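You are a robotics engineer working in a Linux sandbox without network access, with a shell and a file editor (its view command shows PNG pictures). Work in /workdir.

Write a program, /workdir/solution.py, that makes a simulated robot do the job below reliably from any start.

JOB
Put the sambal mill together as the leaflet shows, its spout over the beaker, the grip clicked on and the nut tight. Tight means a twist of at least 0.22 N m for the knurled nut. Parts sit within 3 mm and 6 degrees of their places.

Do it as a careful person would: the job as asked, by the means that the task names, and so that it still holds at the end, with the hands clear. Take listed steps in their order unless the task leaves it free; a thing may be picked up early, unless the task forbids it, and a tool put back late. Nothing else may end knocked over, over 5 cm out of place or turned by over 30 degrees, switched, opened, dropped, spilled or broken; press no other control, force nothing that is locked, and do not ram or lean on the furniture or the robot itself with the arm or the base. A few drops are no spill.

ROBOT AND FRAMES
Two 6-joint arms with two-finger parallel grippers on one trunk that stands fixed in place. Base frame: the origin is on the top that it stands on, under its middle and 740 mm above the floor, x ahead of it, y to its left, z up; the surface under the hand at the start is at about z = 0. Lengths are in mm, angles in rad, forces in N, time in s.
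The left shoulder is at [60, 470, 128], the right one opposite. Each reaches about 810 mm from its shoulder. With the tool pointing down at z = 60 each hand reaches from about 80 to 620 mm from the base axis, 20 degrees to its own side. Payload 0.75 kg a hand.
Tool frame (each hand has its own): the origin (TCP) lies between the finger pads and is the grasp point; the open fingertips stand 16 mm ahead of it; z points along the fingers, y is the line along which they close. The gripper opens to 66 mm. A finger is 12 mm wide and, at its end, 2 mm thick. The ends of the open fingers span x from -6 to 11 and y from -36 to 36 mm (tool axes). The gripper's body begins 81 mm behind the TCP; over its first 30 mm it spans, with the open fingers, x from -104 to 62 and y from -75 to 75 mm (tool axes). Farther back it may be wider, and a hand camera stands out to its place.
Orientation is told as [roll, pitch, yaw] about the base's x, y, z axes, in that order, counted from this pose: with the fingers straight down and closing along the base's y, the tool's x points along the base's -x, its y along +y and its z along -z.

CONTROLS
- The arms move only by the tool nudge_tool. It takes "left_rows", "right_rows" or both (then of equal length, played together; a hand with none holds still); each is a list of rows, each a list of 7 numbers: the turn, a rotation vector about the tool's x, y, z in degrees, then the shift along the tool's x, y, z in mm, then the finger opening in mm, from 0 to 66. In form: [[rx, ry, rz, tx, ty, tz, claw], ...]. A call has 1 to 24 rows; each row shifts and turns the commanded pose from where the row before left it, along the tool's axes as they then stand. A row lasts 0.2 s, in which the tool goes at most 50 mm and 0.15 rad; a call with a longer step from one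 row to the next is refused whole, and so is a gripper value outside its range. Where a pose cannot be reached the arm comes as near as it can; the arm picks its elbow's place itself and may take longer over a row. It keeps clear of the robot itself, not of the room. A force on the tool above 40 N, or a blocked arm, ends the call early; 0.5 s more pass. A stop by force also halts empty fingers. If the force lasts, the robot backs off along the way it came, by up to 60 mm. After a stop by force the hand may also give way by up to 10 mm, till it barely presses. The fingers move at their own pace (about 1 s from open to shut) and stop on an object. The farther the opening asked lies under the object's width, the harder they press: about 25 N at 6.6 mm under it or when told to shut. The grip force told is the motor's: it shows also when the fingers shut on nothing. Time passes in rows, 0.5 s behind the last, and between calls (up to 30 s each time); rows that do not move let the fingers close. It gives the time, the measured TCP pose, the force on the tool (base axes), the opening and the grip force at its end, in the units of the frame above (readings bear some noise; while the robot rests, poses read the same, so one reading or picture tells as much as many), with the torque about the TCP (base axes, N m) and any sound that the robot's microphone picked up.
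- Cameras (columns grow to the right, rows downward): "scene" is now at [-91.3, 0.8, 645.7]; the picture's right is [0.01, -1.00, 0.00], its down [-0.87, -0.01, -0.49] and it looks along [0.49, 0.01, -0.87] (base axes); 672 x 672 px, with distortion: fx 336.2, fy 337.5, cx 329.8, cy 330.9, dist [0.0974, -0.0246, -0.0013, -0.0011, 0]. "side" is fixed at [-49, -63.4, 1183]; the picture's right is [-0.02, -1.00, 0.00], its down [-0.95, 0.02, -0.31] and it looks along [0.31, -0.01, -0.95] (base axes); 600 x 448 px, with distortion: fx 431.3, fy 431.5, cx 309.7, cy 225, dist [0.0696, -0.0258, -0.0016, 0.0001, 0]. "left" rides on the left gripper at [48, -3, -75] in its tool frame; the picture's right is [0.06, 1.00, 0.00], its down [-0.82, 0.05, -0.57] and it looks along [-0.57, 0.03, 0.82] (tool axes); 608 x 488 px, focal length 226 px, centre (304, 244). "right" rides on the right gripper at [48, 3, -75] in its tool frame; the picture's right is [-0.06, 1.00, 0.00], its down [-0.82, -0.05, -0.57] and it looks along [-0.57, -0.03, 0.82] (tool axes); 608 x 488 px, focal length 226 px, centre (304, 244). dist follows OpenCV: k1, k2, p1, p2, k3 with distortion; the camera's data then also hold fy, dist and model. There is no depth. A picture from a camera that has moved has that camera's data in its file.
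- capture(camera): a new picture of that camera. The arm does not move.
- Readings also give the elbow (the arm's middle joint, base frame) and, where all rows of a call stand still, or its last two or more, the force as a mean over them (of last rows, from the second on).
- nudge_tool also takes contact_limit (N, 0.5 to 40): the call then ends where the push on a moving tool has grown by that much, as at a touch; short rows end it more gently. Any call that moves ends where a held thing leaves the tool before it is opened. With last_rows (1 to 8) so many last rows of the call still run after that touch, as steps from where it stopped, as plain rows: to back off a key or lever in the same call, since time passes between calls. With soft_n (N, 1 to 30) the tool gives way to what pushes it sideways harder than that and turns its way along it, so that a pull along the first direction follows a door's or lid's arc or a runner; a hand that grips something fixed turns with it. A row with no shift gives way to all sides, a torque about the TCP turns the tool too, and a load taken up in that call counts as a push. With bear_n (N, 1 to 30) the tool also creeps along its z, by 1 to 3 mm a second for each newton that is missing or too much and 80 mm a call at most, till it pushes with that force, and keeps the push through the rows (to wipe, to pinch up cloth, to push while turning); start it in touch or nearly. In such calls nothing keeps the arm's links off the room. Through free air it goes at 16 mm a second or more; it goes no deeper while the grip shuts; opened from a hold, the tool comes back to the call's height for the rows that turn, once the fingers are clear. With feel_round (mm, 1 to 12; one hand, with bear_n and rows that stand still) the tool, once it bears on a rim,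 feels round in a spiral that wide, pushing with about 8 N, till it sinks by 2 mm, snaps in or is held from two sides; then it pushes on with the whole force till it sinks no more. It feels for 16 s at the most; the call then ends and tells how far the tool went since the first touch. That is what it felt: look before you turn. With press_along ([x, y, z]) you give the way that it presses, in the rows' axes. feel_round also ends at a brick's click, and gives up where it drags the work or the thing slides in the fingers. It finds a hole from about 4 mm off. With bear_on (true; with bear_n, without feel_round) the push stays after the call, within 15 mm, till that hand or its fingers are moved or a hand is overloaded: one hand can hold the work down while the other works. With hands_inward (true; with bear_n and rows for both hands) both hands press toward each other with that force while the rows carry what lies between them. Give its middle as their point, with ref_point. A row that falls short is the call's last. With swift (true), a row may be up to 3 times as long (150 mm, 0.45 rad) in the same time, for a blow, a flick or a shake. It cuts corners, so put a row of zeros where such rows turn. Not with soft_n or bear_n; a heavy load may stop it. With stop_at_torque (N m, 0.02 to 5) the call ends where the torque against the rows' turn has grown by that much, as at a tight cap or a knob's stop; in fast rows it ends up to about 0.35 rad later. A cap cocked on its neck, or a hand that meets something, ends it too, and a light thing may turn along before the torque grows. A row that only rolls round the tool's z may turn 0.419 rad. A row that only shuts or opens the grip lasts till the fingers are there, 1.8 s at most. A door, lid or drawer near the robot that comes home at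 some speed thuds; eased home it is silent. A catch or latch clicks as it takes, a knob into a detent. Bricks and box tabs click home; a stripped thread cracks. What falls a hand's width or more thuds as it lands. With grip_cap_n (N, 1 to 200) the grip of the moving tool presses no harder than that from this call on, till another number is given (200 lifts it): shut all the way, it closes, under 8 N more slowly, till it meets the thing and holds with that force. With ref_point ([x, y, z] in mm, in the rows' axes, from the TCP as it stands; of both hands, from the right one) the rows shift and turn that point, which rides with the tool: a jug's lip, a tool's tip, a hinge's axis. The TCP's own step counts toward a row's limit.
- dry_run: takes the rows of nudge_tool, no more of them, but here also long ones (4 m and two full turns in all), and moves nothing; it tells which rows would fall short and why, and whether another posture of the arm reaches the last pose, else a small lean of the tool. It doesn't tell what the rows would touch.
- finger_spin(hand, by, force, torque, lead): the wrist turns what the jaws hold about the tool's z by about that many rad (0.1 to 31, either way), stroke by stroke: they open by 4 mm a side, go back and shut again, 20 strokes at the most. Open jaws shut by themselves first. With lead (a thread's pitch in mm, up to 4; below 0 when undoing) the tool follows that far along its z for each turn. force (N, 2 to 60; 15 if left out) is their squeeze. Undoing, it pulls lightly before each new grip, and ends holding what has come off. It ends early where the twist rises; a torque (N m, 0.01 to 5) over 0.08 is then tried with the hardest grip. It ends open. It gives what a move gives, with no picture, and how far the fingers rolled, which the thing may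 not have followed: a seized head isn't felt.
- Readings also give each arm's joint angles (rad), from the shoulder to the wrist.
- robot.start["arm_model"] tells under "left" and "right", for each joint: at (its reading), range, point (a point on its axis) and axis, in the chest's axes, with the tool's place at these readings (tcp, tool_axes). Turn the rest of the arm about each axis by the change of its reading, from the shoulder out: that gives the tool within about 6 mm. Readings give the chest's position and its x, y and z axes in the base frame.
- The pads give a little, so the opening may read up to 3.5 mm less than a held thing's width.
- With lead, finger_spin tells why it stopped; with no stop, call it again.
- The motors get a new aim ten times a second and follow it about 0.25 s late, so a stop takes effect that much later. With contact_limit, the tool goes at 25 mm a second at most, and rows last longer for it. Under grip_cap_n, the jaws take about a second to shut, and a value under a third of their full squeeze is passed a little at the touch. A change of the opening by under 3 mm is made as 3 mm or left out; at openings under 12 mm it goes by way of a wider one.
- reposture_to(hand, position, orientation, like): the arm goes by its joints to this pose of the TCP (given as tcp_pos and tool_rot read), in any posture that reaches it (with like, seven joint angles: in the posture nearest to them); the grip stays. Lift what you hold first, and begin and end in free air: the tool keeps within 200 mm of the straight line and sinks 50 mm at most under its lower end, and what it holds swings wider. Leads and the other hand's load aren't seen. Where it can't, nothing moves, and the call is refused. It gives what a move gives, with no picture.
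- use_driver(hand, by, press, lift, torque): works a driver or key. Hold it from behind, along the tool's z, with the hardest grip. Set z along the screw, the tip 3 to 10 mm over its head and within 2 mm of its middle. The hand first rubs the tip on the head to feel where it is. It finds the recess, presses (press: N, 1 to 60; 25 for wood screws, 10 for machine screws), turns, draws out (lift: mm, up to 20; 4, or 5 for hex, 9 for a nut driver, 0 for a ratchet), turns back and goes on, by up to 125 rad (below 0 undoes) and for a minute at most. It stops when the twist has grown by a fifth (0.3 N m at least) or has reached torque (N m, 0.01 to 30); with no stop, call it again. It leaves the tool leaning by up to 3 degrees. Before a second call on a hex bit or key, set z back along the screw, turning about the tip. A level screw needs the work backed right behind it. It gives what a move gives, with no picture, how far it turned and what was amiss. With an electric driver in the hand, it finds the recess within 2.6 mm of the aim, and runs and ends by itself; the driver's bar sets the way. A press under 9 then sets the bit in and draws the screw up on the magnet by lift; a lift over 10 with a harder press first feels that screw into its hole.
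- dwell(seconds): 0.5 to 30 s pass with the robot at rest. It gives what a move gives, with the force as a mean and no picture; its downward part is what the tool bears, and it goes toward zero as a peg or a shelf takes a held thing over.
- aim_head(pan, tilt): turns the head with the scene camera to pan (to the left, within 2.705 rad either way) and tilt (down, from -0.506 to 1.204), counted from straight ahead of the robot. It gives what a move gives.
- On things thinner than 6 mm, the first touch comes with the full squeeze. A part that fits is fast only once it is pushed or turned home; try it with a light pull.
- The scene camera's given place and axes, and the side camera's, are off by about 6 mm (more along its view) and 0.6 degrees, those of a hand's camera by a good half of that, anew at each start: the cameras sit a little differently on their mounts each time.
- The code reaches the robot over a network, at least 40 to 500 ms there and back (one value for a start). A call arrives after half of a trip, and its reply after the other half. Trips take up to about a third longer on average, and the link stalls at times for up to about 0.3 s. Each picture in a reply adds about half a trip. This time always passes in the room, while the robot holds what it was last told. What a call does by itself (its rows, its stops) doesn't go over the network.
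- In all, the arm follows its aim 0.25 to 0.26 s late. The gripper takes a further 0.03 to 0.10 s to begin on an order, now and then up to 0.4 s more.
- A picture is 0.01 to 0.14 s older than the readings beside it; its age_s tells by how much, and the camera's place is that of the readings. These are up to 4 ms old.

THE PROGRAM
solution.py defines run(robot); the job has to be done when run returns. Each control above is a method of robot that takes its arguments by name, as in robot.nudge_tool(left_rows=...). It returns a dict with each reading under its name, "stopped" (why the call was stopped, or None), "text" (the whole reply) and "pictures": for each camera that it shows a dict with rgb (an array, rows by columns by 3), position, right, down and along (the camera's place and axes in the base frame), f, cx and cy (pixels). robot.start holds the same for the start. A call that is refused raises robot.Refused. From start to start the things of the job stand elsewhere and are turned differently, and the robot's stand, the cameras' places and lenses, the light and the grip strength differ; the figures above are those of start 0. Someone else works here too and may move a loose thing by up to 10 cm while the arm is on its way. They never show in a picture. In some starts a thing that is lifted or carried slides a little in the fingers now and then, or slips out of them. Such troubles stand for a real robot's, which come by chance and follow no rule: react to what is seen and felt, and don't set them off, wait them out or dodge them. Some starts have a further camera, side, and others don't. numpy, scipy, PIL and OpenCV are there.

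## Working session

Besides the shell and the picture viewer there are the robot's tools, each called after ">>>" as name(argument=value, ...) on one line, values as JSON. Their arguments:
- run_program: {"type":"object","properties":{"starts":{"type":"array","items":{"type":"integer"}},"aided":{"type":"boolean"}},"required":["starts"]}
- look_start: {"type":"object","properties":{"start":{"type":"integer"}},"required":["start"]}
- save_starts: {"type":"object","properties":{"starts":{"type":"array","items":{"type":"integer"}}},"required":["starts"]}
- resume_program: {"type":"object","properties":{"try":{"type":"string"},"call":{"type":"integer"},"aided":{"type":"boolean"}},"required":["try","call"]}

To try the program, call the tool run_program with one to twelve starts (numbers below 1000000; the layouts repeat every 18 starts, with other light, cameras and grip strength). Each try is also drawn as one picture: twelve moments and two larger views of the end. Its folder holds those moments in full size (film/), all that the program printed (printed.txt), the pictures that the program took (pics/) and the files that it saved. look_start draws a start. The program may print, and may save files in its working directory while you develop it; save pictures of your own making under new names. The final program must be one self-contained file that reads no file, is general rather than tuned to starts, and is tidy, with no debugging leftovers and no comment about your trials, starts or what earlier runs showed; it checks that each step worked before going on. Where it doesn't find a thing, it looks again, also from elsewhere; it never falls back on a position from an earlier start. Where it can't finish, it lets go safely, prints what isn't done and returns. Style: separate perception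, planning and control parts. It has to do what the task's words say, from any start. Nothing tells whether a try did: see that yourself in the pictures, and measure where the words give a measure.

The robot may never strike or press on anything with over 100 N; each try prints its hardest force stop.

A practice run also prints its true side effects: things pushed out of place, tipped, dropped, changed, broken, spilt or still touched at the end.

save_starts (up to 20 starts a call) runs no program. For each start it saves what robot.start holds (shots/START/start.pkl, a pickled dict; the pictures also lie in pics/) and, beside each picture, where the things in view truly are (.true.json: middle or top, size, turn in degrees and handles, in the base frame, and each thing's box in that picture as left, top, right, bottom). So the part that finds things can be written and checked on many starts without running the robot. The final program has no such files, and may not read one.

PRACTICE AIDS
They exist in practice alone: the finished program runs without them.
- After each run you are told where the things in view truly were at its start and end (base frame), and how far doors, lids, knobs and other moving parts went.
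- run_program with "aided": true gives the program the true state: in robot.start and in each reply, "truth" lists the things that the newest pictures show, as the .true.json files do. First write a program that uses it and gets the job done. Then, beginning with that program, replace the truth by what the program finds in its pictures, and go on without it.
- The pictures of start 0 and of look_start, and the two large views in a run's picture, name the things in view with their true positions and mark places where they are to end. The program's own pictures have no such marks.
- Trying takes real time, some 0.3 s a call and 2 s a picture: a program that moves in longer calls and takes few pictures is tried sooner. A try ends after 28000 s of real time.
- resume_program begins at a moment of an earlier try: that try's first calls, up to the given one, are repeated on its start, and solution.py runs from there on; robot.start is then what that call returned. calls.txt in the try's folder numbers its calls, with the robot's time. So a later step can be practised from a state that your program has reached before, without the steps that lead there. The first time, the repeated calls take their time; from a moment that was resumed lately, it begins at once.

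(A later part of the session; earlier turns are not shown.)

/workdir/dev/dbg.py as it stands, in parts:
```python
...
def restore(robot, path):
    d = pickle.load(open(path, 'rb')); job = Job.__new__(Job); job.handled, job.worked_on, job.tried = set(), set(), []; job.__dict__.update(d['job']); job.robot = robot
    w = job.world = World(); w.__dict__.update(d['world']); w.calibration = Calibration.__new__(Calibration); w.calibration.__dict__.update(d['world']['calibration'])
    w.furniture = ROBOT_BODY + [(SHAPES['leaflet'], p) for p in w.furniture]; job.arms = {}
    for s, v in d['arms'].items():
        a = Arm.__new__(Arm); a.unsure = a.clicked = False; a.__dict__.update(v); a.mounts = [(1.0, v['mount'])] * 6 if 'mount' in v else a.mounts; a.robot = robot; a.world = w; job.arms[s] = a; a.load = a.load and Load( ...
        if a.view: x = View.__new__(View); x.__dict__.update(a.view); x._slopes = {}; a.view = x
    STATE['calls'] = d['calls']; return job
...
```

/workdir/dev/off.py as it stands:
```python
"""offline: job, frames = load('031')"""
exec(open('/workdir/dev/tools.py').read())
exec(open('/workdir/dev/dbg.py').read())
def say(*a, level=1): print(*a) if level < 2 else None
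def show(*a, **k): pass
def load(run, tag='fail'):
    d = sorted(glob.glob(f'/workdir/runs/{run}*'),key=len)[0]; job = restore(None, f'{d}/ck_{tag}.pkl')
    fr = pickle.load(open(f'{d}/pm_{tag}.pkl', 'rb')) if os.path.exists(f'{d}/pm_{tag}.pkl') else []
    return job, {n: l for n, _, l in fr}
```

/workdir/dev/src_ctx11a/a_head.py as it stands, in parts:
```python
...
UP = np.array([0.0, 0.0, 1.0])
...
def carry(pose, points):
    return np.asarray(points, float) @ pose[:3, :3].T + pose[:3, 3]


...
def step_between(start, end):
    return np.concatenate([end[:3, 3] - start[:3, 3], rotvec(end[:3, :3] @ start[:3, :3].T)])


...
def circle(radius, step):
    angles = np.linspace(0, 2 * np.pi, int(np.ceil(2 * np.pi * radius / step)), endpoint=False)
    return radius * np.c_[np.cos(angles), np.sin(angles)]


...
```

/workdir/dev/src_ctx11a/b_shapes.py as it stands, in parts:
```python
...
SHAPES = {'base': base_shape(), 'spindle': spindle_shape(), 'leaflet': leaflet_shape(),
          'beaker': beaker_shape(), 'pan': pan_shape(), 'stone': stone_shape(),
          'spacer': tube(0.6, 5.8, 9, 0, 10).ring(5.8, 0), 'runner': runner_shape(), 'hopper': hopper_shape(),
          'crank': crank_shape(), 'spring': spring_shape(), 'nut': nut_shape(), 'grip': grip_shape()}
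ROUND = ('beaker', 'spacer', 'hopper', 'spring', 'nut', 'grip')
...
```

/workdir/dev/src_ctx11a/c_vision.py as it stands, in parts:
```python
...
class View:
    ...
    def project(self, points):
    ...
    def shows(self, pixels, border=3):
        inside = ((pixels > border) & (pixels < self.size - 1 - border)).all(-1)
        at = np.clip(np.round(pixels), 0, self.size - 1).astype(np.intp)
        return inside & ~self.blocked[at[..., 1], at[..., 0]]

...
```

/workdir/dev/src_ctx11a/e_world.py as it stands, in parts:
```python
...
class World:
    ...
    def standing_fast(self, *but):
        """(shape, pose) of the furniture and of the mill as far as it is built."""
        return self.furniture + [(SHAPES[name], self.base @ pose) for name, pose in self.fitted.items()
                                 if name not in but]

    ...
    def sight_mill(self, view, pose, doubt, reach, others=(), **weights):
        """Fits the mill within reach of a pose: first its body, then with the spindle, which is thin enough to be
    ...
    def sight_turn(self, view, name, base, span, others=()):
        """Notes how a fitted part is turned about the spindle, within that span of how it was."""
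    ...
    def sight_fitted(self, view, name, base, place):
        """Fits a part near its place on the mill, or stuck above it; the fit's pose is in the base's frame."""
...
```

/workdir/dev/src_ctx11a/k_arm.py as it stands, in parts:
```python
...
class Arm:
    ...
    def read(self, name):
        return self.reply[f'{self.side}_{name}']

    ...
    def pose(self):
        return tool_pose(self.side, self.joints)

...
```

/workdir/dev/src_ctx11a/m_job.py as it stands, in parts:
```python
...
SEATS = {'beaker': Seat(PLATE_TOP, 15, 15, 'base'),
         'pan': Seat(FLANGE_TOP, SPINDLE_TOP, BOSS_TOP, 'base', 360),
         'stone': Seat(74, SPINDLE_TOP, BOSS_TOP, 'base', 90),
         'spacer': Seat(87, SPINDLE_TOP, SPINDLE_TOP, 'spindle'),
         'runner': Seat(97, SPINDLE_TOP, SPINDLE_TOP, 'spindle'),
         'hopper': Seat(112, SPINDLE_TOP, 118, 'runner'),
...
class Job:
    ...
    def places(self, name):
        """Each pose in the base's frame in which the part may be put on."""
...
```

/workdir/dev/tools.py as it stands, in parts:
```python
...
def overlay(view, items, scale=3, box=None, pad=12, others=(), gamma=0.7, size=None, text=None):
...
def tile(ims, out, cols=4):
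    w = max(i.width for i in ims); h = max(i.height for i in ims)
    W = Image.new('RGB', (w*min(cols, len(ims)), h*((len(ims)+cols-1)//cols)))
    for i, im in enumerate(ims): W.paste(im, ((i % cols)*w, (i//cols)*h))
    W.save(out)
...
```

```bash
cd /workdir/dev; cat > q10.py <<'E'
exec(open('off.py').read())
def say(*a, level=1): pass
import collections
order=list(SEATS); tags=['find']+order[:9]; tags[9]='nut'; R=collections.defaultdict(list)
for run in sorted(glob.glob('/workdir/runs/%s*'%sys.argv[1])):
    for tag,name in zip(tags,order):
        if not os.path.exists(f'{run}/ck_{tag}.pkl'): continue
        job=restore(None,f'{run}/ck_{tag}.pkl'); w=job.world
        arms=[a for a in job.arms.values() if a.view is not None]
        arm=min(arms,key=lambda a: np.linalg.norm(a.pose[:2,3]-w.base[:2,3])); view=arm.view
        base=job.sight_mill(arm,view).pose; place=job.places(name)[0]
        if name not in ROUND:
            w.fitted[name]=place; w.sight_turn(view,name,base,180); place=w.fitted.pop(name)
        fit=w.sight_fitted(view,name,base,place); R[name].append((round(fit.score,2),round(fit.length),round(step_between(place,fit.pose)[2])))
for n,r in R.items(): print(n,sorted(r,reverse=True))
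E
time timeout 570 python q10.py 049_start7; grep -h PLACED ../runs/04[789]*/log.txt | awk '{print $3,$4}' | sort -k1,1 -k2,2n | awk '{c[$1]++; if(c[$1]<=4) s[$1]=s[$1]" "$2} END{for(k in s) print k,c[k],s[k]}'
```

```text
beaker [(0.36, 335, 2), (0.32, 431, 1), (0.3, 459, 5), (0.27, 333, 2), (0.21, 334, 0), (0.18, 350, 1), (0.12, 316, -2)]
pan [(0.22, 231, 1), (0.18, 263, 1), (0.13, 485, 9), (0.13, 322, 11), (0.12, 423, 7), (0.08, 455, 2), (0.06, 523, 0)]
stone [(0.29, 177, -2), (0.26, 229, -3), (0.24, 235, -2), (0.23, 231, -4), (0.23, 195, 15), (0.23, 143, -2), (0.19, 237, -1)]
spacer [(0.8, 90, -1), (0.73, 100, -1), (0.73, 96, -1), (0.62, 99, 0), (0.51, 70, -1), (0.45, 95, 0), (0.37, 92, 1)]
runner [(0.47, 519, -16), (0.46, 483, -14), (0.36, 561, -6), (0.33, 563, -5), (0.32, 495, -4), (0.3, 646, 1), (0.28, 553, -6)]
hopper [(0.29, 1184, 2), (0.26, 1039, 0), (0.25, 1181, -3), (0.23, 1219, -2), (0.22, 955, -4), (0.21, 1052, 2), (0.15, 1036, -3)]
crank [(0.12, 815, -1), (0.12, 804, -1), (0.12, 714, -2), (0.1, 746, 0), (0.09, 688, -3), (0.08, 782, 1), (0.07, 691, 0)]
spring [(0.49, 211, 0), (0.42, 199, 0), (0.41, 191, 0), (0.38, 187, 2), (0.37, 163, 0), (0.31, 190, -2), (0.31, 181, 2)]
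nut [(0.35, 347, -4), (0.32, 400, 1), (0.32, 378, 0), (0.31, 348, -3), (0.27, 376, -3), (0.26, 354, -3), (0.24, 340, 3)]
grip [(0.12, 361, 0), (0.11, 448, -6), (0.1, 394, -4), (0.1, 369, -7), (0.09, 392, -2), (0.09, 389, -3), (0.08, 405, -4)]
runner 35  0.48 0.57 0.58 0.59
pan 36  0.48 0.50 0.54 0.59
spacer 37  0.61 0.63 0.64 0.64
nut 35  0.86 0.87 0.88 0.88
hopper 35  0.69 0.73 0.77 0.77
beaker 36  0.63 0.66 0.67 0.68
stone 36  0.68 0.71 0.71 0.71
crank 35  0.43 0.46 0.48 0.57
spring 35  0.59 0.63 0.66 0.71
grip 35  0.63 0.68 0.69 0.70
real	1m36.735s
user	1m29.158s
sys	0m0.979s
```

```bash
cd /workdir/dev; cat src/c_vision.py; cat tools.py | head -60
```

```text
# ======================================================================================================
# Perception: pictures and the fitting of shapes to their edges
# ======================================================================================================

class View:
    """One picture with its camera."""

    def __init__(self, picture):
        self.rgb = np.asarray(picture['rgb'])[..., :3]
        axes = np.array([picture['right'], picture['down'], picture['along']], float).T
        self.pose = frame(picture['position'], Rotation.from_matrix(axes).as_matrix())
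        self.focal = np.array([picture['f'], picture.get('fy', picture['f'])], float)
        self.centre = np.array([picture['cx'], picture['cy']], float) - 0.5
        self.dist = np.array(picture.get('dist', np.zeros(5)), float)
        self.size = np.array(self.rgb.shape[1::-1])
        self.blocked = np.zeros(self.rgb.shape[:2], bool)
        self._slopes = {}

    @property
    def eye(self):
        return self.pose[:3, 3]

    def project(self, points):
        local = (np.asarray(points, float) - self.eye) @ self.pose[:3, :3]
        flat = local[..., :2] / np.maximum(local[..., 2:], 1.0)
        if self.dist.any():
            k1, k2, p1, p2, k3 = self.dist
            x, y = flat[..., 0], flat[..., 1]
            rr = np.minimum(x * x + y * y, 3.0)
            gain = 1 + rr * (k1 + rr * (k2 + rr * k3))
            flat = np.stack([x * gain + 2 * p1 * x * y + p2 * (rr + 2 * x * x),
                             y * gain + 2 * p2 * x * y + p1 * (rr + 2 * y * y)], -1)
        return flat * self.focal + self.centre

    def shows(self, pixels, border=3):
        inside = ((pixels > border) & (pixels < self.size - 1 - border)).all(-1)
        at = np.clip(np.round(pixels), 0, self.size - 1).astype(np.intp)
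        return inside & ~self.blocked[at[..., 1], at[..., 0]]

    def slopes(self, blur):
        """Structure tensor (xx, xy, yy) of the colour slopes in units of the grain's slope, and the grey slopes."""
        if blur not in self._slopes:
            tone = cv2.GaussianBlur(np.sqrt(self.rgb.astype(np.float32) + 6), (0, 0), blur)
            grey = tone.mean(2, keepdims=True)
            tone = np.concatenate([grey, 1.2 * (tone - grey)], 2)
            gx, gy = (cv2.Scharr(tone, cv2.CV_32F, dx, 1 - dx, scale=1 / 32) for dx in (1, 0))
            tensor = np.dstack([(gx * gx).sum(2), (gx * gy).sum(2), (gy * gy).sum(2)])
            grain = max(float(np.median(tensor[..., 0] + tensor[..., 2])) / 2, (0.012 / blur) ** 2)
            self._slopes[blur] = tensor / grain, np.dstack([gx[..., 0], gy[..., 0]])
        return self._slopes[blur]

    def contrast(self, pixels, normals, signed, blur):
        """How sharply the picture changes across the given normals (pixels: rows by columns by 2)."""
        where = pixels.astype(np.float32)
        tensor, grey = (cv2.remap(layer, where[..., 0], where[..., 1], cv2.INTER_LINEAR) for layer in self.slopes(blur))
        nx, ny = normals[..., 0], normals[..., 1]
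        across = tensor[..., 0] * nx * nx + 2 * tensor[..., 1] * nx * ny + tensor[..., 2] * ny * ny
        along = tensor[..., 0] + tensor[..., 2] - across
        return np.sqrt(np.maximum(across - 2.0 * along, 0)) * ~(signed & ((grey * normals).sum(-1) < 0))


def edge_worth(contrast):
    """From 0 for grain to 1 for a plain edge."""
    return contrast ** 2 / (contrast ** 2 + 6.0 ** 2)


class Trace:
    """The edges of a shape that one view can see, in the shape's frame."""

    def __init__(self, view, shape, pose, others=()):
        eye = carry(inverse(pose), view.eye)
        edges = shape.edges(eye)
        world = carry(pose, edges.points)
        keep = view.shows(view.project(world)) & ((world - view.eye) @ view.pose[:3, 2] > 20)
        keep[keep] = ~shape.hides(edges.points[keep], eye)
        for other, other_pose in others:
            back = inverse(other_pose)
            keep[keep] = ~other.hides(carry(back, world[keep]), carry(back, view.eye))
        self.view = view
        self.points, self.tangents, self.signed = edges.points[keep], edges.tangents[keep], edges.signed[keep]
        self.lengths = np.minimum(self.place(pose)[3] * edges.spans[keep], 4.0) * edges.weights[keep]

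    def place(self, pose):
        """World points, their pixels, the edges' normals in the picture and pixels per mm along the edges."""
        world = carry(pose, self.points)
        pixels = self.view.project(world)
        along = (self.view.project(world + 0.1 * self.tangents @ pose[:3, :3].T) - pixels) * 10
        return world, pixels, unit(along)[:, ::-1] * (1, -1), np.linalg.norm(along, axis=1)

    def score(self, pose, blur=0.8):
        """The share of the edges' length that the picture bears out."""
        if not len(self.points):
            return 0.0
        _, pixels, normals, _ = self.place(pose)
        worth = edge_worth(self.view.contrast(pixels[None], normals[None], self.signed, blur)[0])
        return float(worth @ self.lengths / self.lengths.sum())

    def distance(self, pose, other):
        """By how many pixels, on average, the edges move from one pose to the other."""
        _, pixels, normals, _ = self.place(pose)
        return np.abs(((self.place(other)[1] - pixels) * normals).sum(1)) @ self.lengths / (self.lengths.sum() + 1e-6)

    def match(self, pose, spread):
        """For each point the offset to the likeliest edge across it, its weight and its change per pose step."""
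        world, pixels, normals, _ = self.place(pose)
        offsets = np.arange(-2.5 * spread - 1, 2.5 * spread + 1.01, 0.5)
        contrast = self.view.contrast(pixels[:, None] + offsets[:, None] * normals[:, None], normals[:, None],
                                      self.signed[:, None], 0.8 if spread < 3 else 1.4)
        before, here, after = contrast[:, :-2], contrast[:, 1:-1], contrast[:, 2:]
        peak = (here >= before) & (here > after)
        where = offsets[1:-1] + 0.25 * (after - before) / np.maximum(2 * here - before - after, 1e-6) * peak
        merit = peak * edge_worth(here) * np.exp(-0.5 * (where / spread) ** 2)
        best = np.argmax(merit * (1 + 0.15 * np.log1p(here)), 1)
        rows = np.arange(len(best))
        pull = np.stack([((self.view.project(world + 0.1 * axis) - pixels) * normals).sum(1) * 10
                         for axis in np.eye(3)], 1)
        change = np.c_[pull, np.radians(np.cross(world - pose[:3, 3], pull))]
        return where[rows, best], merit[rows, best] * self.lengths, change


class Fit:
    """A fitted pose, the share of its edges that were found, their length in pixels and the pose's covariance."""

    def __init__(self, pose, score, length, covariance):
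        self.pose, self.score, self.length, self.covariance = pose, score, length, covariance

    @property
    def evidence(self):
        """Unlike the score, this does not gain by hiding edges."""
        return (self.score - 0.3) * self.length


def fit_shape(view, shape, pose, doubt, others=(), spreads=(4, 3, 2, 2, 1.3, 1.3, 0.9, 0.9), prior=None):
    """Moves the pose till the shape's edges lie on the picture's.

    doubt holds the six standard deviations (or the covariance) of the prior pose, by default the given one.
    """
    prior = pose if prior is None else prior
    doubt = np.asarray(doubt, float)
    belief = np.diag(1 / doubt ** 2) if doubt.ndim == 1 else np.linalg.inv(doubt)
    known = belief
    for count, spread in enumerate(spreads):
        if count % 3 == 0:
            trace = Trace(view, shape, pose, others)
            if len(trace.points) < 8:
                return Fit(pose, 0.0, 0.0, np.linalg.inv(belief))
        offsets, weights, change = trace.match(pose, spread)
        weights = weights * 0.4 / max(spread, 1.0)
        known = belief + change.T @ (change * weights[:, None])
        pull = change.T @ (weights * offsets) + belief @ step_between(pose, prior)
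        pose = stepped(pose, np.linalg.solve(known, pull))
    return Fit(pose, trace.score(pose), float(trace.lengths.sum()), np.linalg.inv(known))


def probe_shape(view, shape, pose, scatter, doubt, others=(), prior=None, tries=300, keep=4):
    """Tries poses scattered (by this covariance) round the given one and fits the likeliest ones closely."""
    trace = Trace(view, shape, pose, others)
    steps = np.random.default_rng(0).multivariate_normal(np.zeros(6), scatter, tries, method='eigh')
    starts = sorted((stepped(pose, step) for step in steps), key=lambda start: -trace.score(start, 1.1))
    prior = pose if prior is None else prior
    fits = [fit_shape(view, shape, start, doubt, others, (1.5, 1.2, 0.9), prior) for start in [pose] + starts[:keep]]
    return fit_shape(view, shape, max(fits, key=lambda fit: fit.evidence).pose, doubt, others, (1.2, 0.9, 0.9), prior)


def spun(pose, yaws):
    """The pose turned about the upright through its origin by each of the yaws."""
    return [frame(pose[:3, 3], turn('z', yaw) @ pose[:3, :3]) for yaw in yaws]


def seek_shape(view, shape, starts, doubt, reach, others=(), keep=3):
    """Tries the shape within reach of each of the poses in starts and fits the likeliest tries."""
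    step = 1.6 * np.linalg.norm(starts[0][:3, 3] - view.eye) / view.focal[0]
    line = np.arange(-int(reach / step), int(reach / step) + 1) * step
    shifts = np.stack(np.broadcast_arrays(line[:, None], line, 0.0), -1)
    tries = []
    for start in starts:
        trace = Trace(view, shape, start, others)
        if len(trace.points) < 8:
            continue
        some = slice(None, None, 1 + len(trace.points) // 140)
        world, _, normals, _ = trace.place(start)
        pixels = view.project(world[some] + shifts.reshape(-1, 1, 3))
        worth = edge_worth(view.contrast(pixels, normals[some], trace.signed[some], 1.4) * 0.4) * view.shows(pixels)
        scores = (worth.mean(1).reshape(shifts.shape[:2]) - 0.1) * trace.lengths.sum() ** 0.5
        for at in zip(*np.nonzero(scores == ndimage.maximum_filter(scores, 5))):
            tries.append((scores[at], start, shifts[at]))
    tries.sort(key=lambda entry: -entry[0])
    fits = [fit_shape(view, shape, shifted(start, shift), doubt, others) for _, start, shift in tries[:keep]]
    return max(fits, key=lambda fit: fit.evidence, default=Fit(starts[0], 0.0, 0.0, np.eye(6)))


def silhouette(view, shape, pose, border=0):
    """The pixels that a thing covers, its holes included, and a border round them."""
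    covered = np.zeros(view.blocked.shape, np.uint8)
    pixels = np.round(view.project(carry(pose, shape.cloud))).astype(np.int32)
    for first, last in shape.pieces:
        cv2.fillConvexPoly(covered, cv2.convexHull(np.clip(pixels[first:last], -2000, 2000)), 1)
    return cv2.dilate(covered, np.ones((2 * border + 1,) * 2, np.uint8)) > 0
import json, glob, pickle, sys, os, time
import numpy as np, cv2
from PIL import Image, ImageDraw
np.set_printoptions(suppress=True, precision=2, linewidth=170)
for _f in sorted(glob.glob('/workdir/dev/src/*.py')):
    exec(compile(open(_f).read(), _f, 'exec'))
def loadv(path):
    d = json.load(open(path.replace('.png', '.json'))); d['rgb'] = np.array(Image.open(path).convert('RGB'))
    return View(d)
def overlay(view, items, scale=3, box=None, pad=12, others=(), gamma=0.7, size=None, text=None):
    pix = []
    for k, (shape, pose) in enumerate(items):
        t = Trace(view, shape, pose, [o for j, o in enumerate(items) if j != k] + list(others))
        pix.append(t.place(pose)[1])
    if box is None:
        allp = np.vstack(pix)
        if len(allp) == 0: allp = np.array([[0, 0], view.size])
        lo = np.maximum(allp.min(0)-pad, 0).astype(int); hi = np.minimum(allp.max(0)+pad, view.size).astype(int)
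        box = (*lo, *hi)
    if size: scale = size/max(box[2]-box[0], box[3]-box[1])
    im = Image.fromarray((255*(view.rgb/255.)**gamma).astype(np.uint8)).crop(box)
    im = im.resize((int(im.width*scale), int(im.height*scale)), Image.BICUBIC)
    d = ImageDraw.Draw(im)
    for k, P in enumerate(pix):
        for u, v in (P+0.5-box[:2])*scale:
            d.rectangle((u-0.5, v-0.5, u+0.5, v+0.5), fill=[(255, 0, 0), (0, 80, 255), (255, 0, 255), (255, 255, 0)][k % 4])
    if text: d.text((2, 2), text, fill=(255, 0, 255))
    return im
def tile(ims, out, cols=4):
    w = max(i.width for i in ims); h = max(i.height for i in ims)
    W = Image.new('RGB', (w*min(cols, len(ims)), h*((len(ims)+cols-1)//cols)))
    for i, im in enumerate(ims): W.paste(im, ((i % cols)*w, (i//cols)*h))
    W.save(out)
def search(view, shape, pose, doubt, n=150, keep=6, others=(), seed=0):
    rng = np.random.default_rng(seed); tr = Trace(view, shape, pose, others)
    c = [stepped(pose, rng.normal(size=6)*doubt*0.8) for _ in range(n*10)]
    s = [tr.score(p, 1.4) for p in c]
    fits = [fit_shape(view, shape, c[i], doubt, others, prior=pose) for i in np.argsort(s)[::-1][:keep]]
    return max(fits, key=lambda f: f.score)
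def report(shape, obs, spread=1.3):
    """joint LSQ of per-edge offsets (fixed poses)"""
    acc = {}
    for view, pose, others in obs:
        t = Trace(view, shape, pose, others); off, w, ch = t.match(pose, spread); pull = ch[:, :3] @ pose[:3, :3]
        for l in np.unique(t.labels):
            m = t.labels == l; nm = shape.names[l]
            if nm[0] == 'line':
                tg = t.tangents[m][0]; a = unit(np.cross(tg, UP)) if abs(tg[2]) < .9 else np.array([1., 0, 0]); b = UP if abs(tg[2]) < .9 else np.array([0, 1., 0])
                J = np.c_[pull[m] @ a, pull[m] @ b]
            else:
                rad = t.points[m].copy(); rad[:, :2] -= nm[-1]; rad[:, 2] = 0
                J = np.c_[(pull[m]*unit(rad)).sum(1), pull[m][:, 2]]
            acc.setdefault(l, []).append((J, off[m], w[m], t.lengths[m]))
    for l, v in sorted(acc.items()):
        J, o, w, L = (np.concatenate([x[i] for x in v]) for i in range(4))
        d = np.linalg.solve(J.T @ (J*w[:, None]) + np.eye(2)*2, J.T @ (w*o))
        if L.sum() > 25: print(str([np.round(x, 1).tolist() if not isinstance(x, str) else x for x in shape.names[l]]).replace(' ', ''), 'd', d, 'q %.2f L %d' % (w.sum()/L.sum(), L.sum()))
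exec(open('/workdir/dev/truth.py').read())
```

```bash
cd /workdir/dev; cat > q11.py <<'E'
exec(open('off.py').read())
def say(*a, level=1): pass
ims=[]
for run in sorted(glob.glob('/workdir/runs/049_start7*'))[:6]:
    for tag in ('stone','spacer'):
        job=restore(None,f'{run}/ck_{tag}.pkl'); w=job.world; w.fitted.pop('spacer',None)
        arms=[a for a in job.arms.values() if a.view is not None]
        arm=min(arms,key=lambda a: np.linalg.norm(a.pose[:2,3]-w.base[:2,3])); view=arm.view
        base=job.sight_mill(arm,view).pose; place=job.places('spacer')[0]
        fit=w.sight_fitted(view,'spacer',base,place)
        c=view.project(carry(base,UP*96)).astype(int)
        ims.append(overlay(view,[(SHAPES['spacer'],base@fit.pose)],box=(*(c-25),*(c+25)),size=240,others=w.standing_fast(),text=f'{run[-2:]} after {tag} {fit.score:.2f}'))
tile(ims,'/workdir/v/a.png',4)
E
python q11.py
```

```text
(no output)
```

View /workdir/v/a.png

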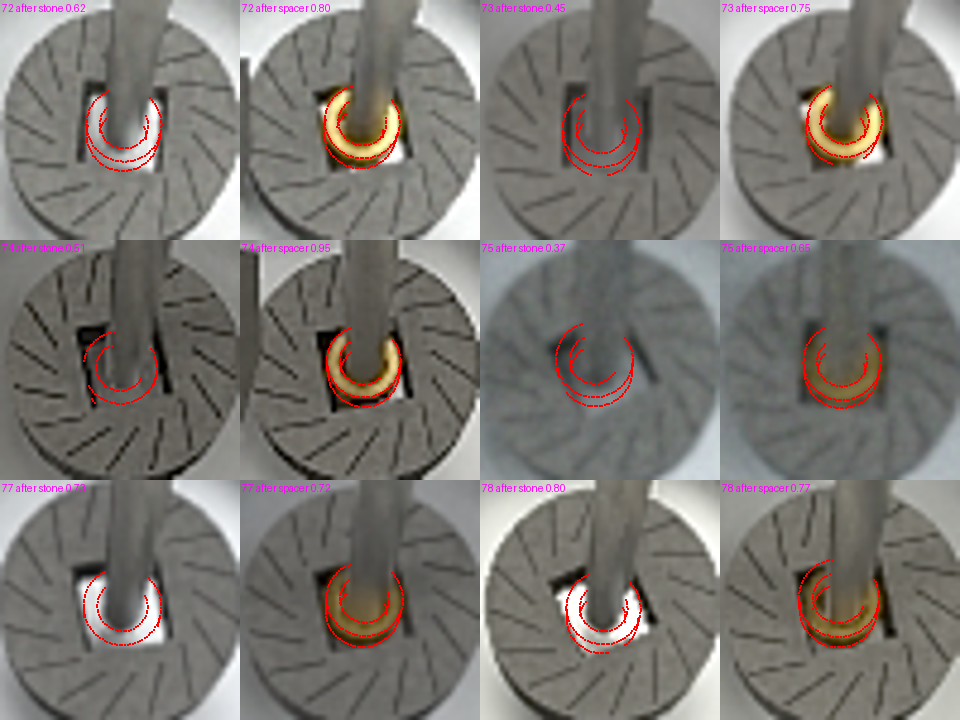

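```bash
cd /workdir/dev; cat src/d_survey.py; sed -n 1,140p src/a_head.py
```

```text
# ======================================================================================================
# Perception: finding the things on the table
# ======================================================================================================

TABLE_X, TABLE_Y, CELL = (-190.0, 720.0), (-580.0, 580.0), 2.5
TABLE_GRID = np.stack(np.meshgrid(np.arange(*TABLE_X, CELL), np.arange(*TABLE_Y, CELL), indexing='ij'), -1)

# Of each part: its colour, the radius and height of its bulk, and the turn by which it looks a little different.
LOOKS = {'beaker': ('grey', 26, 36, 8), 'pan': ('grey', 52, 20, 12), 'stone': ('dark', 28, 14, 15),
         'spacer': ('brass', 9, 6, 15), 'runner': ('dark', 29, 18, 10), 'hopper': ('grey', 48, 36, 10),
         'crank': ('green', 16, 9, 8), 'spring': ('grey', 10, 9, 15), 'nut': ('brass', 16, 9, 12),
         'grip': ('wood', 16, 14, 15)}
TWINS = {'pan': 'hopper', 'stone': 'runner'}  # parts that may be taken for each other from afar
RESTING_DOUBT, CLOSE_DOUBT, PERCHED_DOUBT = (6, 6, 2, 0.6, 0.6, 6), (8, 8, 1.2, 0.6, 0.6, 6), (8, 8, 3, 5, 5, 6)


def settled(name, pose, eye):
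    """The pose moved along the line of sight till the part is within a millimetre of the table, if it is near it."""
    height = carry(pose, SHAPES[name].cloud)[:, 2].min()
    sight = middle_of(name, pose) - eye
    return shifted(pose, sight / sight[2] * (np.clip(height, -1, 1) - height)) if height < 7 else pose


def ramp(values, low, high):
    return np.clip((values - low) / (high - low), 0, 1).astype(np.float32)


def from_above(view, layer, z):
    """A layer of the picture, laid out on the table's grid at this height."""
    pixels = view.project(np.dstack([TABLE_GRID, np.full(TABLE_GRID.shape[:2], z)])).astype(np.float32)
    return cv2.remap(layer.astype(np.float32), pixels[..., 0], pixels[..., 1], cv2.INTER_LINEAR)


def colour_layers(view):
    """How much each pixel looks like each material, judged against the bare table around it."""
    tone = np.log(cv2.GaussianBlur(view.rgb.astype(np.float32), (0, 0), 0.7) + 3)
    tone = np.dstack([tone.mean(2), tone[..., 0] - tone[..., 1], tone[..., 1] - tone[..., 2]])
    spots = view.project(np.dstack([TABLE_GRID, np.zeros(TABLE_GRID.shape[:2])])[20:-80:3, 40:-40:3].reshape(-1, 3))
    spots = np.round(spots[view.shows(spots)]).astype(np.intp)
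    table = np.median(tone[spots[:, 1], spots[:, 0]], 0)
    for limits in ((0.3, 0.06, 0.08), (0.12, 0.04, 0.05)):
        bare = ((np.abs(tone - table) < limits).all(2) & ~view.blocked).astype(np.float32)[..., None]
        sums = cv2.blur(cv2.blur(np.dstack([tone * bare, bare]), (61, 61)), (61, 61))
        table = (sums[..., :3] + 0.02 * table) / (sums[..., 3:] + 0.02)
    light, red, yellow = np.moveaxis(tone - table, 2, 0)
    grey = ramp(np.abs(red), 0.16, 0.1) * ramp(yellow, 0.16, 0.08) * ramp(light + 2 * yellow, -0.16, -0.36)
    layers = {'grey': grey, 'dark': grey * ramp(light, -0.35, -0.55), 'green': ramp(red, -0.12, -0.25),
              'brass': ramp(yellow - red, 0.05, 0.2) * ramp(red, -0.02, 0.05),
              'wood': ramp(red, 0.16, 0.28) * ramp(red, 0.9, 0.7) * ramp(yellow - red, 0.15, 0.0),
              'any': np.maximum(ramp(light, -0.25, -0.45), ramp(np.hypot(red, yellow), 0.12, 0.2))}
    return {name: layer * ~view.blocked for name, layer in layers.items()}


def peaks(scores, count, floor, apart):
    """Table positions of the highest local peaks."""
    found = np.argwhere((scores == ndimage.maximum_filter(scores, int(apart / CELL))) & (scores > floor))
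    found = found[np.argsort(-scores[found[:, 0], found[:, 1]])[:count]]
    return TABLE_GRID[found[:, 0], found[:, 1]]


def disc_mean(grid, radius):
    size = 2 * int(round(radius / CELL)) + 1
    disc = cv2.getStructuringElement(cv2.MORPH_ELLIPSE, (size, size)).astype(np.float32)
    return cv2.filter2D(grid, -1, disc / disc.sum())


def covered_by(view, things, border):
    return np.any([silhouette(view, shape, pose, border) for shape, pose in things], 0)


def find_base(view):
    """The base's fit in a picture of the whole table, or None."""
    green = from_above(view, colour_layers(view)['green'], PLATE_TOP)
    middles = peaks(disc_mean(green, 70), 1, 0.3, 100)
    if not len(middles):
        return None
    starts = [standing(*middles[0], 0, yaw) @ frame((25, 0, 0)) for yaw in range(0, 360, 6)]
    bare = Group([(SHAPES[name], np.eye(4), 1.0) for name in ('base', 'spindle')])
    fit = seek_shape(view, bare, starts, (10, 10, 6, 0.7, 0.7, 4), 36, ROBOT_BODY, keep=5)
    return fit if fit.score > 0.3 else None


def find_leaflet(view, base):
    """The pose of the leaflet, which leans somewhere behind the base, or None."""
    starts = [standing(base[0, 3] + 200, y, 0, yaw) @ frame(axes=turn('y', 26))
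              for y in (-280, 0, 280) for yaw in (-4, 0, 4)]
    fit = seek_shape(view, SHAPES['leaflet'], starts, (10, 10, 4, 0.7, 2, 4), 145, keep=5)
    return fit.pose if fit.score > 0.3 else None


def find_clutter(view, known):
    """Points that stand for whatever else lies on the table."""
    strange = colour_layers(view)['any'] * ~covered_by(view, known, 9)
    cells = TABLE_GRID[::4, ::4][(disc_mean(from_above(view, strange, 10), 8) > 0.5)[::4, ::4]]
    return np.vstack([np.c_[cells, np.full(len(cells), z)] for z in (10, 30, 50)])


class Search:
    """Seeks parts in one picture; known lists the (shape, pose) of all that stands fixed."""

    def __init__(self, view, known):
        self.view, self.known, self.free = view, known, ~covered_by(view, known, 2)
        self.layers = {name: layer * self.free for name, layer in colour_layers(view).items()}

    def shown(self, name, pose):
        """The share of a part so placed that the picture would show."""
        pixels = self.view.project(carry(pose, SHAPES[name].cloud))
        at = np.round(pixels[self.view.shows(pixels)]).astype(np.intp)
        return self.free[at[:, 1], at[:, 0]].sum() / len(pixels)

    def merit(self, name, fit):
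        """How well the edges and the colours inside and round a fit bear it out."""
        outline, near, wide = (silhouette(self.view, SHAPES[name], fit.pose, border) for border in (0, 2, 5))
        inside, outside = outline & self.free & ~self.view.blocked, wide & ~near
        if not inside.any() or not outside.any():
            return 0.0
        layer = self.layers[LOOKS[name][0]]
        filled = min(1.0, layer[inside].mean() / 0.45)
        return fit.score * min(1.0, 1.6 * self.shown(name, fit.pose)) * filled * (1 - layer[outside].mean()) ** 2

    def recheck(self, name, pose):
        """(merit, name, pose) of a part near where it is supposed to be."""
        fit = seek_shape(self.view, SHAPES[name], [pose], RESTING_DOUBT, 9, self.known, keep=2)
        return self.merit(name, fit), name, fit.pose

    def sightings(self, name, falls=()):
        """(merit, name, pose) wherever the part may be, as it is laid out or after one of these falls."""
        colour, radius, height, _ = LOOKS[name]
        grid = from_above(self.view, self.layers[colour], height)
        around = from_above(self.view, np.maximum(self.layers[colour], self.layers['any']), height)
        near, wide = 1.1 * radius + 5, 1.5 * radius + 14
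        rim = (disc_mean(around, wide) * wide ** 2 - disc_mean(around, near) * near ** 2) / (wide ** 2 - near ** 2)
        fits = [seek_resting(self.view, name, standing(x, y) @ at_rest(name, fall),
                             10 + (0.7 if fall else 0.15) * radius, self.known)
                for x, y in peaks(disc_mean(grid, radius) - rim, 5, 0.12, 2 * radius) for fall in (None, *falls)]
        return [(self.merit(name, fit), name, fit.pose) for fit in fits]


def share_out(found):
    """Gives each part at most one (merit, pose) and each place at most one part, so that the merits add up best."""
    names, places, best = sorted({name for _, name, _ in found}), [], {}
    for merit, name, pose in sorted(found, key=lambda entry: -entry[0]):
        middle = middle_of(name, pose)[:2]
        near = [np.linalg.norm(middle - place) < 0.7 * (LOOKS[name][1] + radius) + 8 for place, radius in places]
        if not any(near):
            places.append((middle, LOOKS[name][1]))
        if merit > 0.25:
            best.setdefault((names.index(name), (near + [True]).index(True)), (merit, pose))
    merits = np.zeros((len(names), len(places)))
    for at, (merit, _) in best.items():
        merits[at] = merit ** 2
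    return {names[row]: best[row, column] for row, column in zip(*linear_sum_assignment(-merits))
            if (row, column) in best}


def seek_resting(view, name, start, reach, others, doubt=RESTING_DOUBT):
    """Seeks a part that rests on the table near the start, at any yaw."""
    middle, yaws = middle_of(name, start), range(0, symmetry(name, start) or 1, LOOKS[name][3])
    starts = [frame(middle, turn('z', yaw)) @ shifted(start, -middle) for yaw in yaws]
    keep = 3 if len(starts) < 5 else max(6, len(starts) // 3)
    return seek_shape(view, SHAPES[name], starts, doubt, reach, others, keep)
"""Assembles the sambal mill with two arms, guided by the head camera and the hand cameras.

The file has four parts: geometry (frames and the shapes of the things), perception, planning and control.
Lengths are in mm; angles are in degrees unless a name says otherwise.
"""
import re
from contextlib import suppress
from copy import copy
from functools import lru_cache, partial
from itertools import islice, product
from typing import NamedTuple

import cv2
import numpy as np
from scipy import ndimage
from scipy.optimize import least_squares, linear_sum_assignment
from scipy.spatial import ConvexHull, cKDTree
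from scipy.spatial.transform import Rotation

UP = np.array([0.0, 0.0, 1.0])


class Trouble(Exception):
    """A step did not work out."""


class Hopeless(Exception):
    """A step can't be taken, however often it is tried."""


# ======================================================================================================
# Geometry
# ======================================================================================================

def turn(axis, degrees):
    """Rotation matrix about a named axis or a vector."""
    if isinstance(axis, str):
        axis = np.eye(3)['xyz'.index(axis)]
    return Rotation.from_rotvec(unit(axis) * np.radians(degrees)).as_matrix()


def rotvec(matrix):
    return np.degrees(Rotation.from_matrix(matrix).as_rotvec())


def from_rotvec(degrees):
    return Rotation.from_rotvec(np.radians(degrees)).as_matrix()


def unit(vector):
    vector = np.asarray(vector, float)
    return vector / (np.linalg.norm(vector, axis=-1, keepdims=True) + 1e-12)


def frame(position=(0, 0, 0), axes=np.eye(3)):
    pose = np.eye(4)
    pose[:3, :3], pose[:3, 3] = axes, position
    return pose


def standing(x, y, z=0.0, yaw=0.0):
    return frame((x, y, z), turn('z', yaw))


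def inverse(pose):
    return frame(-pose[:3, :3].T @ pose[:3, 3], pose[:3, :3].T)


def carry(pose, points):
    return np.asarray(points, float) @ pose[:3, :3].T + pose[:3, 3]


def shifted(pose, shift):
    return frame(pose[:3, 3] + shift, pose[:3, :3])


def stepped(pose, step):
    """The pose shifted by step[:3] and turned about its own origin by the rotation vector step[3:]."""
    return frame(pose[:3, 3] + step[:3], from_rotvec(step[3:]) @ pose[:3, :3])


def step_between(start, end):
    return np.concatenate([end[:3, 3] - start[:3, 3], rotvec(end[:3, :3] @ start[:3, :3].T)])


def yaw_of(pose):
    return np.degrees(np.arctan2(pose[1, 0] - pose[0, 1], pose[0, 0] + pose[1, 1]))


def angle_between(a, b):
    return np.degrees(np.arccos(np.clip(unit(a) @ unit(b), -1, 1)))


def wrap(degrees, period=360.0):
    return (degrees + period / 2) % period - period / 2


def aligning(a, b):
    """The smallest rotation that takes direction a to direction b."""
    axis = np.cross(a, b)
    return turn(axis, angle_between(a, b)) if np.linalg.norm(axis) > 1e-9 else np.eye(3)


def regular(corners, flats, phase=0.0, centre=(0, 0)):
    """Regular polygon by its width across flats; the first flat faces the direction phase."""
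    angles = np.radians(phase + (np.arange(corners) + 0.5) * 360 / corners)
    return np.c_[np.cos(angles), np.sin(angles)] * flats / 2 / np.cos(np.pi / corners) + centre


def rectangle(x0, x1, y0, y1):
    return np.array([(x0, y0), (x1, y0), (x1, y1), (x0, y1)], float)


class Outline:
    """A filled polygon with a quick test of whether points lie well inside it."""
    CELL = 0.25

    def __init__(self, corners, margin):
        corners = np.asarray(corners, float)
        self.low = corners.min(0) - 2
        size = np.ceil((corners.max(0) + 2 - self.low) / self.CELL).astype(int)
        grid = np.zeros((size[1], size[0]), np.uint8)
        cv2.fillPoly(grid, [np.round((corners - self.low) / self.CELL * 16).astype(np.int32)], 1, shift=4)
        reach = int(round(abs(margin) / self.CELL))
        self.grid = (cv2.erode if margin > 0 else cv2.dilate)(grid, np.ones((2 * reach + 1,) * 2, np.uint8)) > 0

    def holds(self, a, b):
        column = np.clip((a - self.low[0]) / self.CELL + 0.5, 0, self.grid.shape[1] - 1).astype(np.intp)
        row = np.clip((b - self.low[1]) / self.CELL + 0.5, 0, self.grid.shape[0] - 1).astype(np.intp)
        return self.grid[row, column]


def circle(radius, step):
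    angles = np.linspace(0, 2 * np.pi, int(np.ceil(2 * np.pi * radius / step)), endpoint=False)
    return radius * np.c_[np.cos(angles), np.sin(angles)]


def along_outline(corners, step):
    """Points on a closed polygon, no farther apart than step."""
    return np.vstack([np.linspace(a, b, int(np.ceil(np.linalg.norm(b - a) / step)), endpoint=False)
```

```bash
cd /workdir/dev; cat > q12.py <<'E'
exec(open('off.py').read())
def say(*a, level=1): pass
def yellowness(view, pose, radius):
    ring = circle(radius, 1.0)
    pixels = view.project(carry(pose, np.c_[ring, np.full(len(ring), 10.0)]))
    at = np.round(pixels[view.shows(pixels)]).astype(np.intp)
    tone = np.log(view.rgb[at[:, 1], at[:, 0]] + 3.0)
    return np.median(tone[:, 1] - tone[:, 2]) if len(at) else 0.0
R={'stone':[],'spacer':[]}
for run in sorted(glob.glob('/workdir/runs/04[789]_start*')):
    for tag in R:
        if not os.path.exists(f'{run}/ck_{tag}.pkl'): continue
        job=restore(None,f'{run}/ck_{tag}.pkl'); w=job.world; w.fitted.pop('spacer',None)
        arms=[a for a in job.arms.values() if a.view is not None]
        arm=min(arms,key=lambda a: np.linalg.norm(carry(a.view.pose,(0,0,150))[:2]-w.base[:2,3])); view=arm.view
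        base=job.sight_mill(arm,view).pose; place=job.places('spacer')[0]
        fit=w.sight_fitted(view,'spacer',base,place); p=base@fit.pose
        R[tag].append((round(float(yellowness(view,p,7.5)-yellowness(view,p,20)),2),round(fit.score,2),round(fit.pose[2,3]-87),run[-2:]))
for k,r in R.items(): print(k,sorted(r))
E
timeout 570 python q12.py
```

```text
stone [(-0.24, 0.51, 0, '74'), (-0.16, 0.61, 0, '55'), (-0.08, 0.76, -1, '66'), (-0.07, 0.65, -1, '47'), (-0.07, 0.73, -1, '79'), (-0.07, 0.74, -1, '56'), (-0.07, 0.77, 0, '63'), (-0.07, 0.78, 0, '51'), (-0.07, 0.8, -1, '69'), (-0.06, 0.69, -1, '59'), (-0.06, 0.8, -1, '78'), (-0.06, 0.81, -1, '81'), (-0.05, 0.59, -1, '45'), (-0.05, 0.62, 0, '72'), (-0.05, 0.67, 0, '67'), (-0.05, 0.73, -1, '77'), (-0.05, 0.79, -1, '70'), (-0.04, 0.34, -2, '46'), (-0.04, 0.42, 1, '82'), (-0.04, 0.44, -2, '57'), (-0.04, 0.45, 0, '73'), (-0.04, 0.72, 0, '43'), (-0.03, 0.28, 1, '71'), (-0.03, 0.37, 1, '75'), (-0.03, 0.37, 2, '44'), (-0.03, 0.4, -1, '61'), (-0.03, 0.52, -1, '48'), (-0.02, 0.32, 1, '62'), (-0.02, 0.33, 2, '59'), (-0.02, 0.49, 0, '50'), (-0.02, 0.52, 2, '64'), (-0.02, 0.53, 0, '54'), (-0.02, 0.84, -1, '60'), (-0.0, 0.42, 1, '68'), (-0.0, 0.45, 1, '64'), (-0.0, 0.5, 8, '80')]
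spacer [(-0.24, 0.51, 0, '74'), (-0.2, 0.42, 1, '46'), (-0.18, 0.5, 1, '64'), (-0.16, 0.61, 0, '55'), (-0.07, 0.77, 0, '63'), (-0.0, 0.5, 8, '80'), (0.21, 0.78, 1, '66'), (0.3, 0.68, 1, '69'), (0.3, 0.75, 1, '70'), (0.37, 0.75, 1, '51'), (0.44, 0.8, 0, '72'), (0.44, 0.82, 1, '82'), (0.48, 0.85, 1, '64'), (0.48, 0.86, 0, '56'), (0.49, 0.85, -1, '79'), (0.51, 0.86, 1, '44'), (0.53, 0.75, 1, '73'), (0.53, 0.85, 2, '54'), (0.54, 0.84, 1, '47'), (0.6, 0.84, 0, '60'), (0.62, 0.8, 1, '62'), (0.63, 0.65, 1, '75'), (0.63, 0.75, 0, '45'), (0.63, 0.82, 0, '68'), (0.64, 0.62, 2, '59'), (0.64, 0.78, 1, '71'), (0.65, 0.79, 1, '48'), (0.66, 0.61, 0, '67'), (0.66, 0.77, 1, '81'), (0.67, 0.72, 2, '77'), (0.67, 0.74, 0, '61'), (0.68, 0.64, 1, '59'), (0.68, 0.77, 10, '78'), (0.68, 0.82, 1, '50'), (0.69, 0.69, 0, '57'), (0.71, 0.68, 1, '43')]
```

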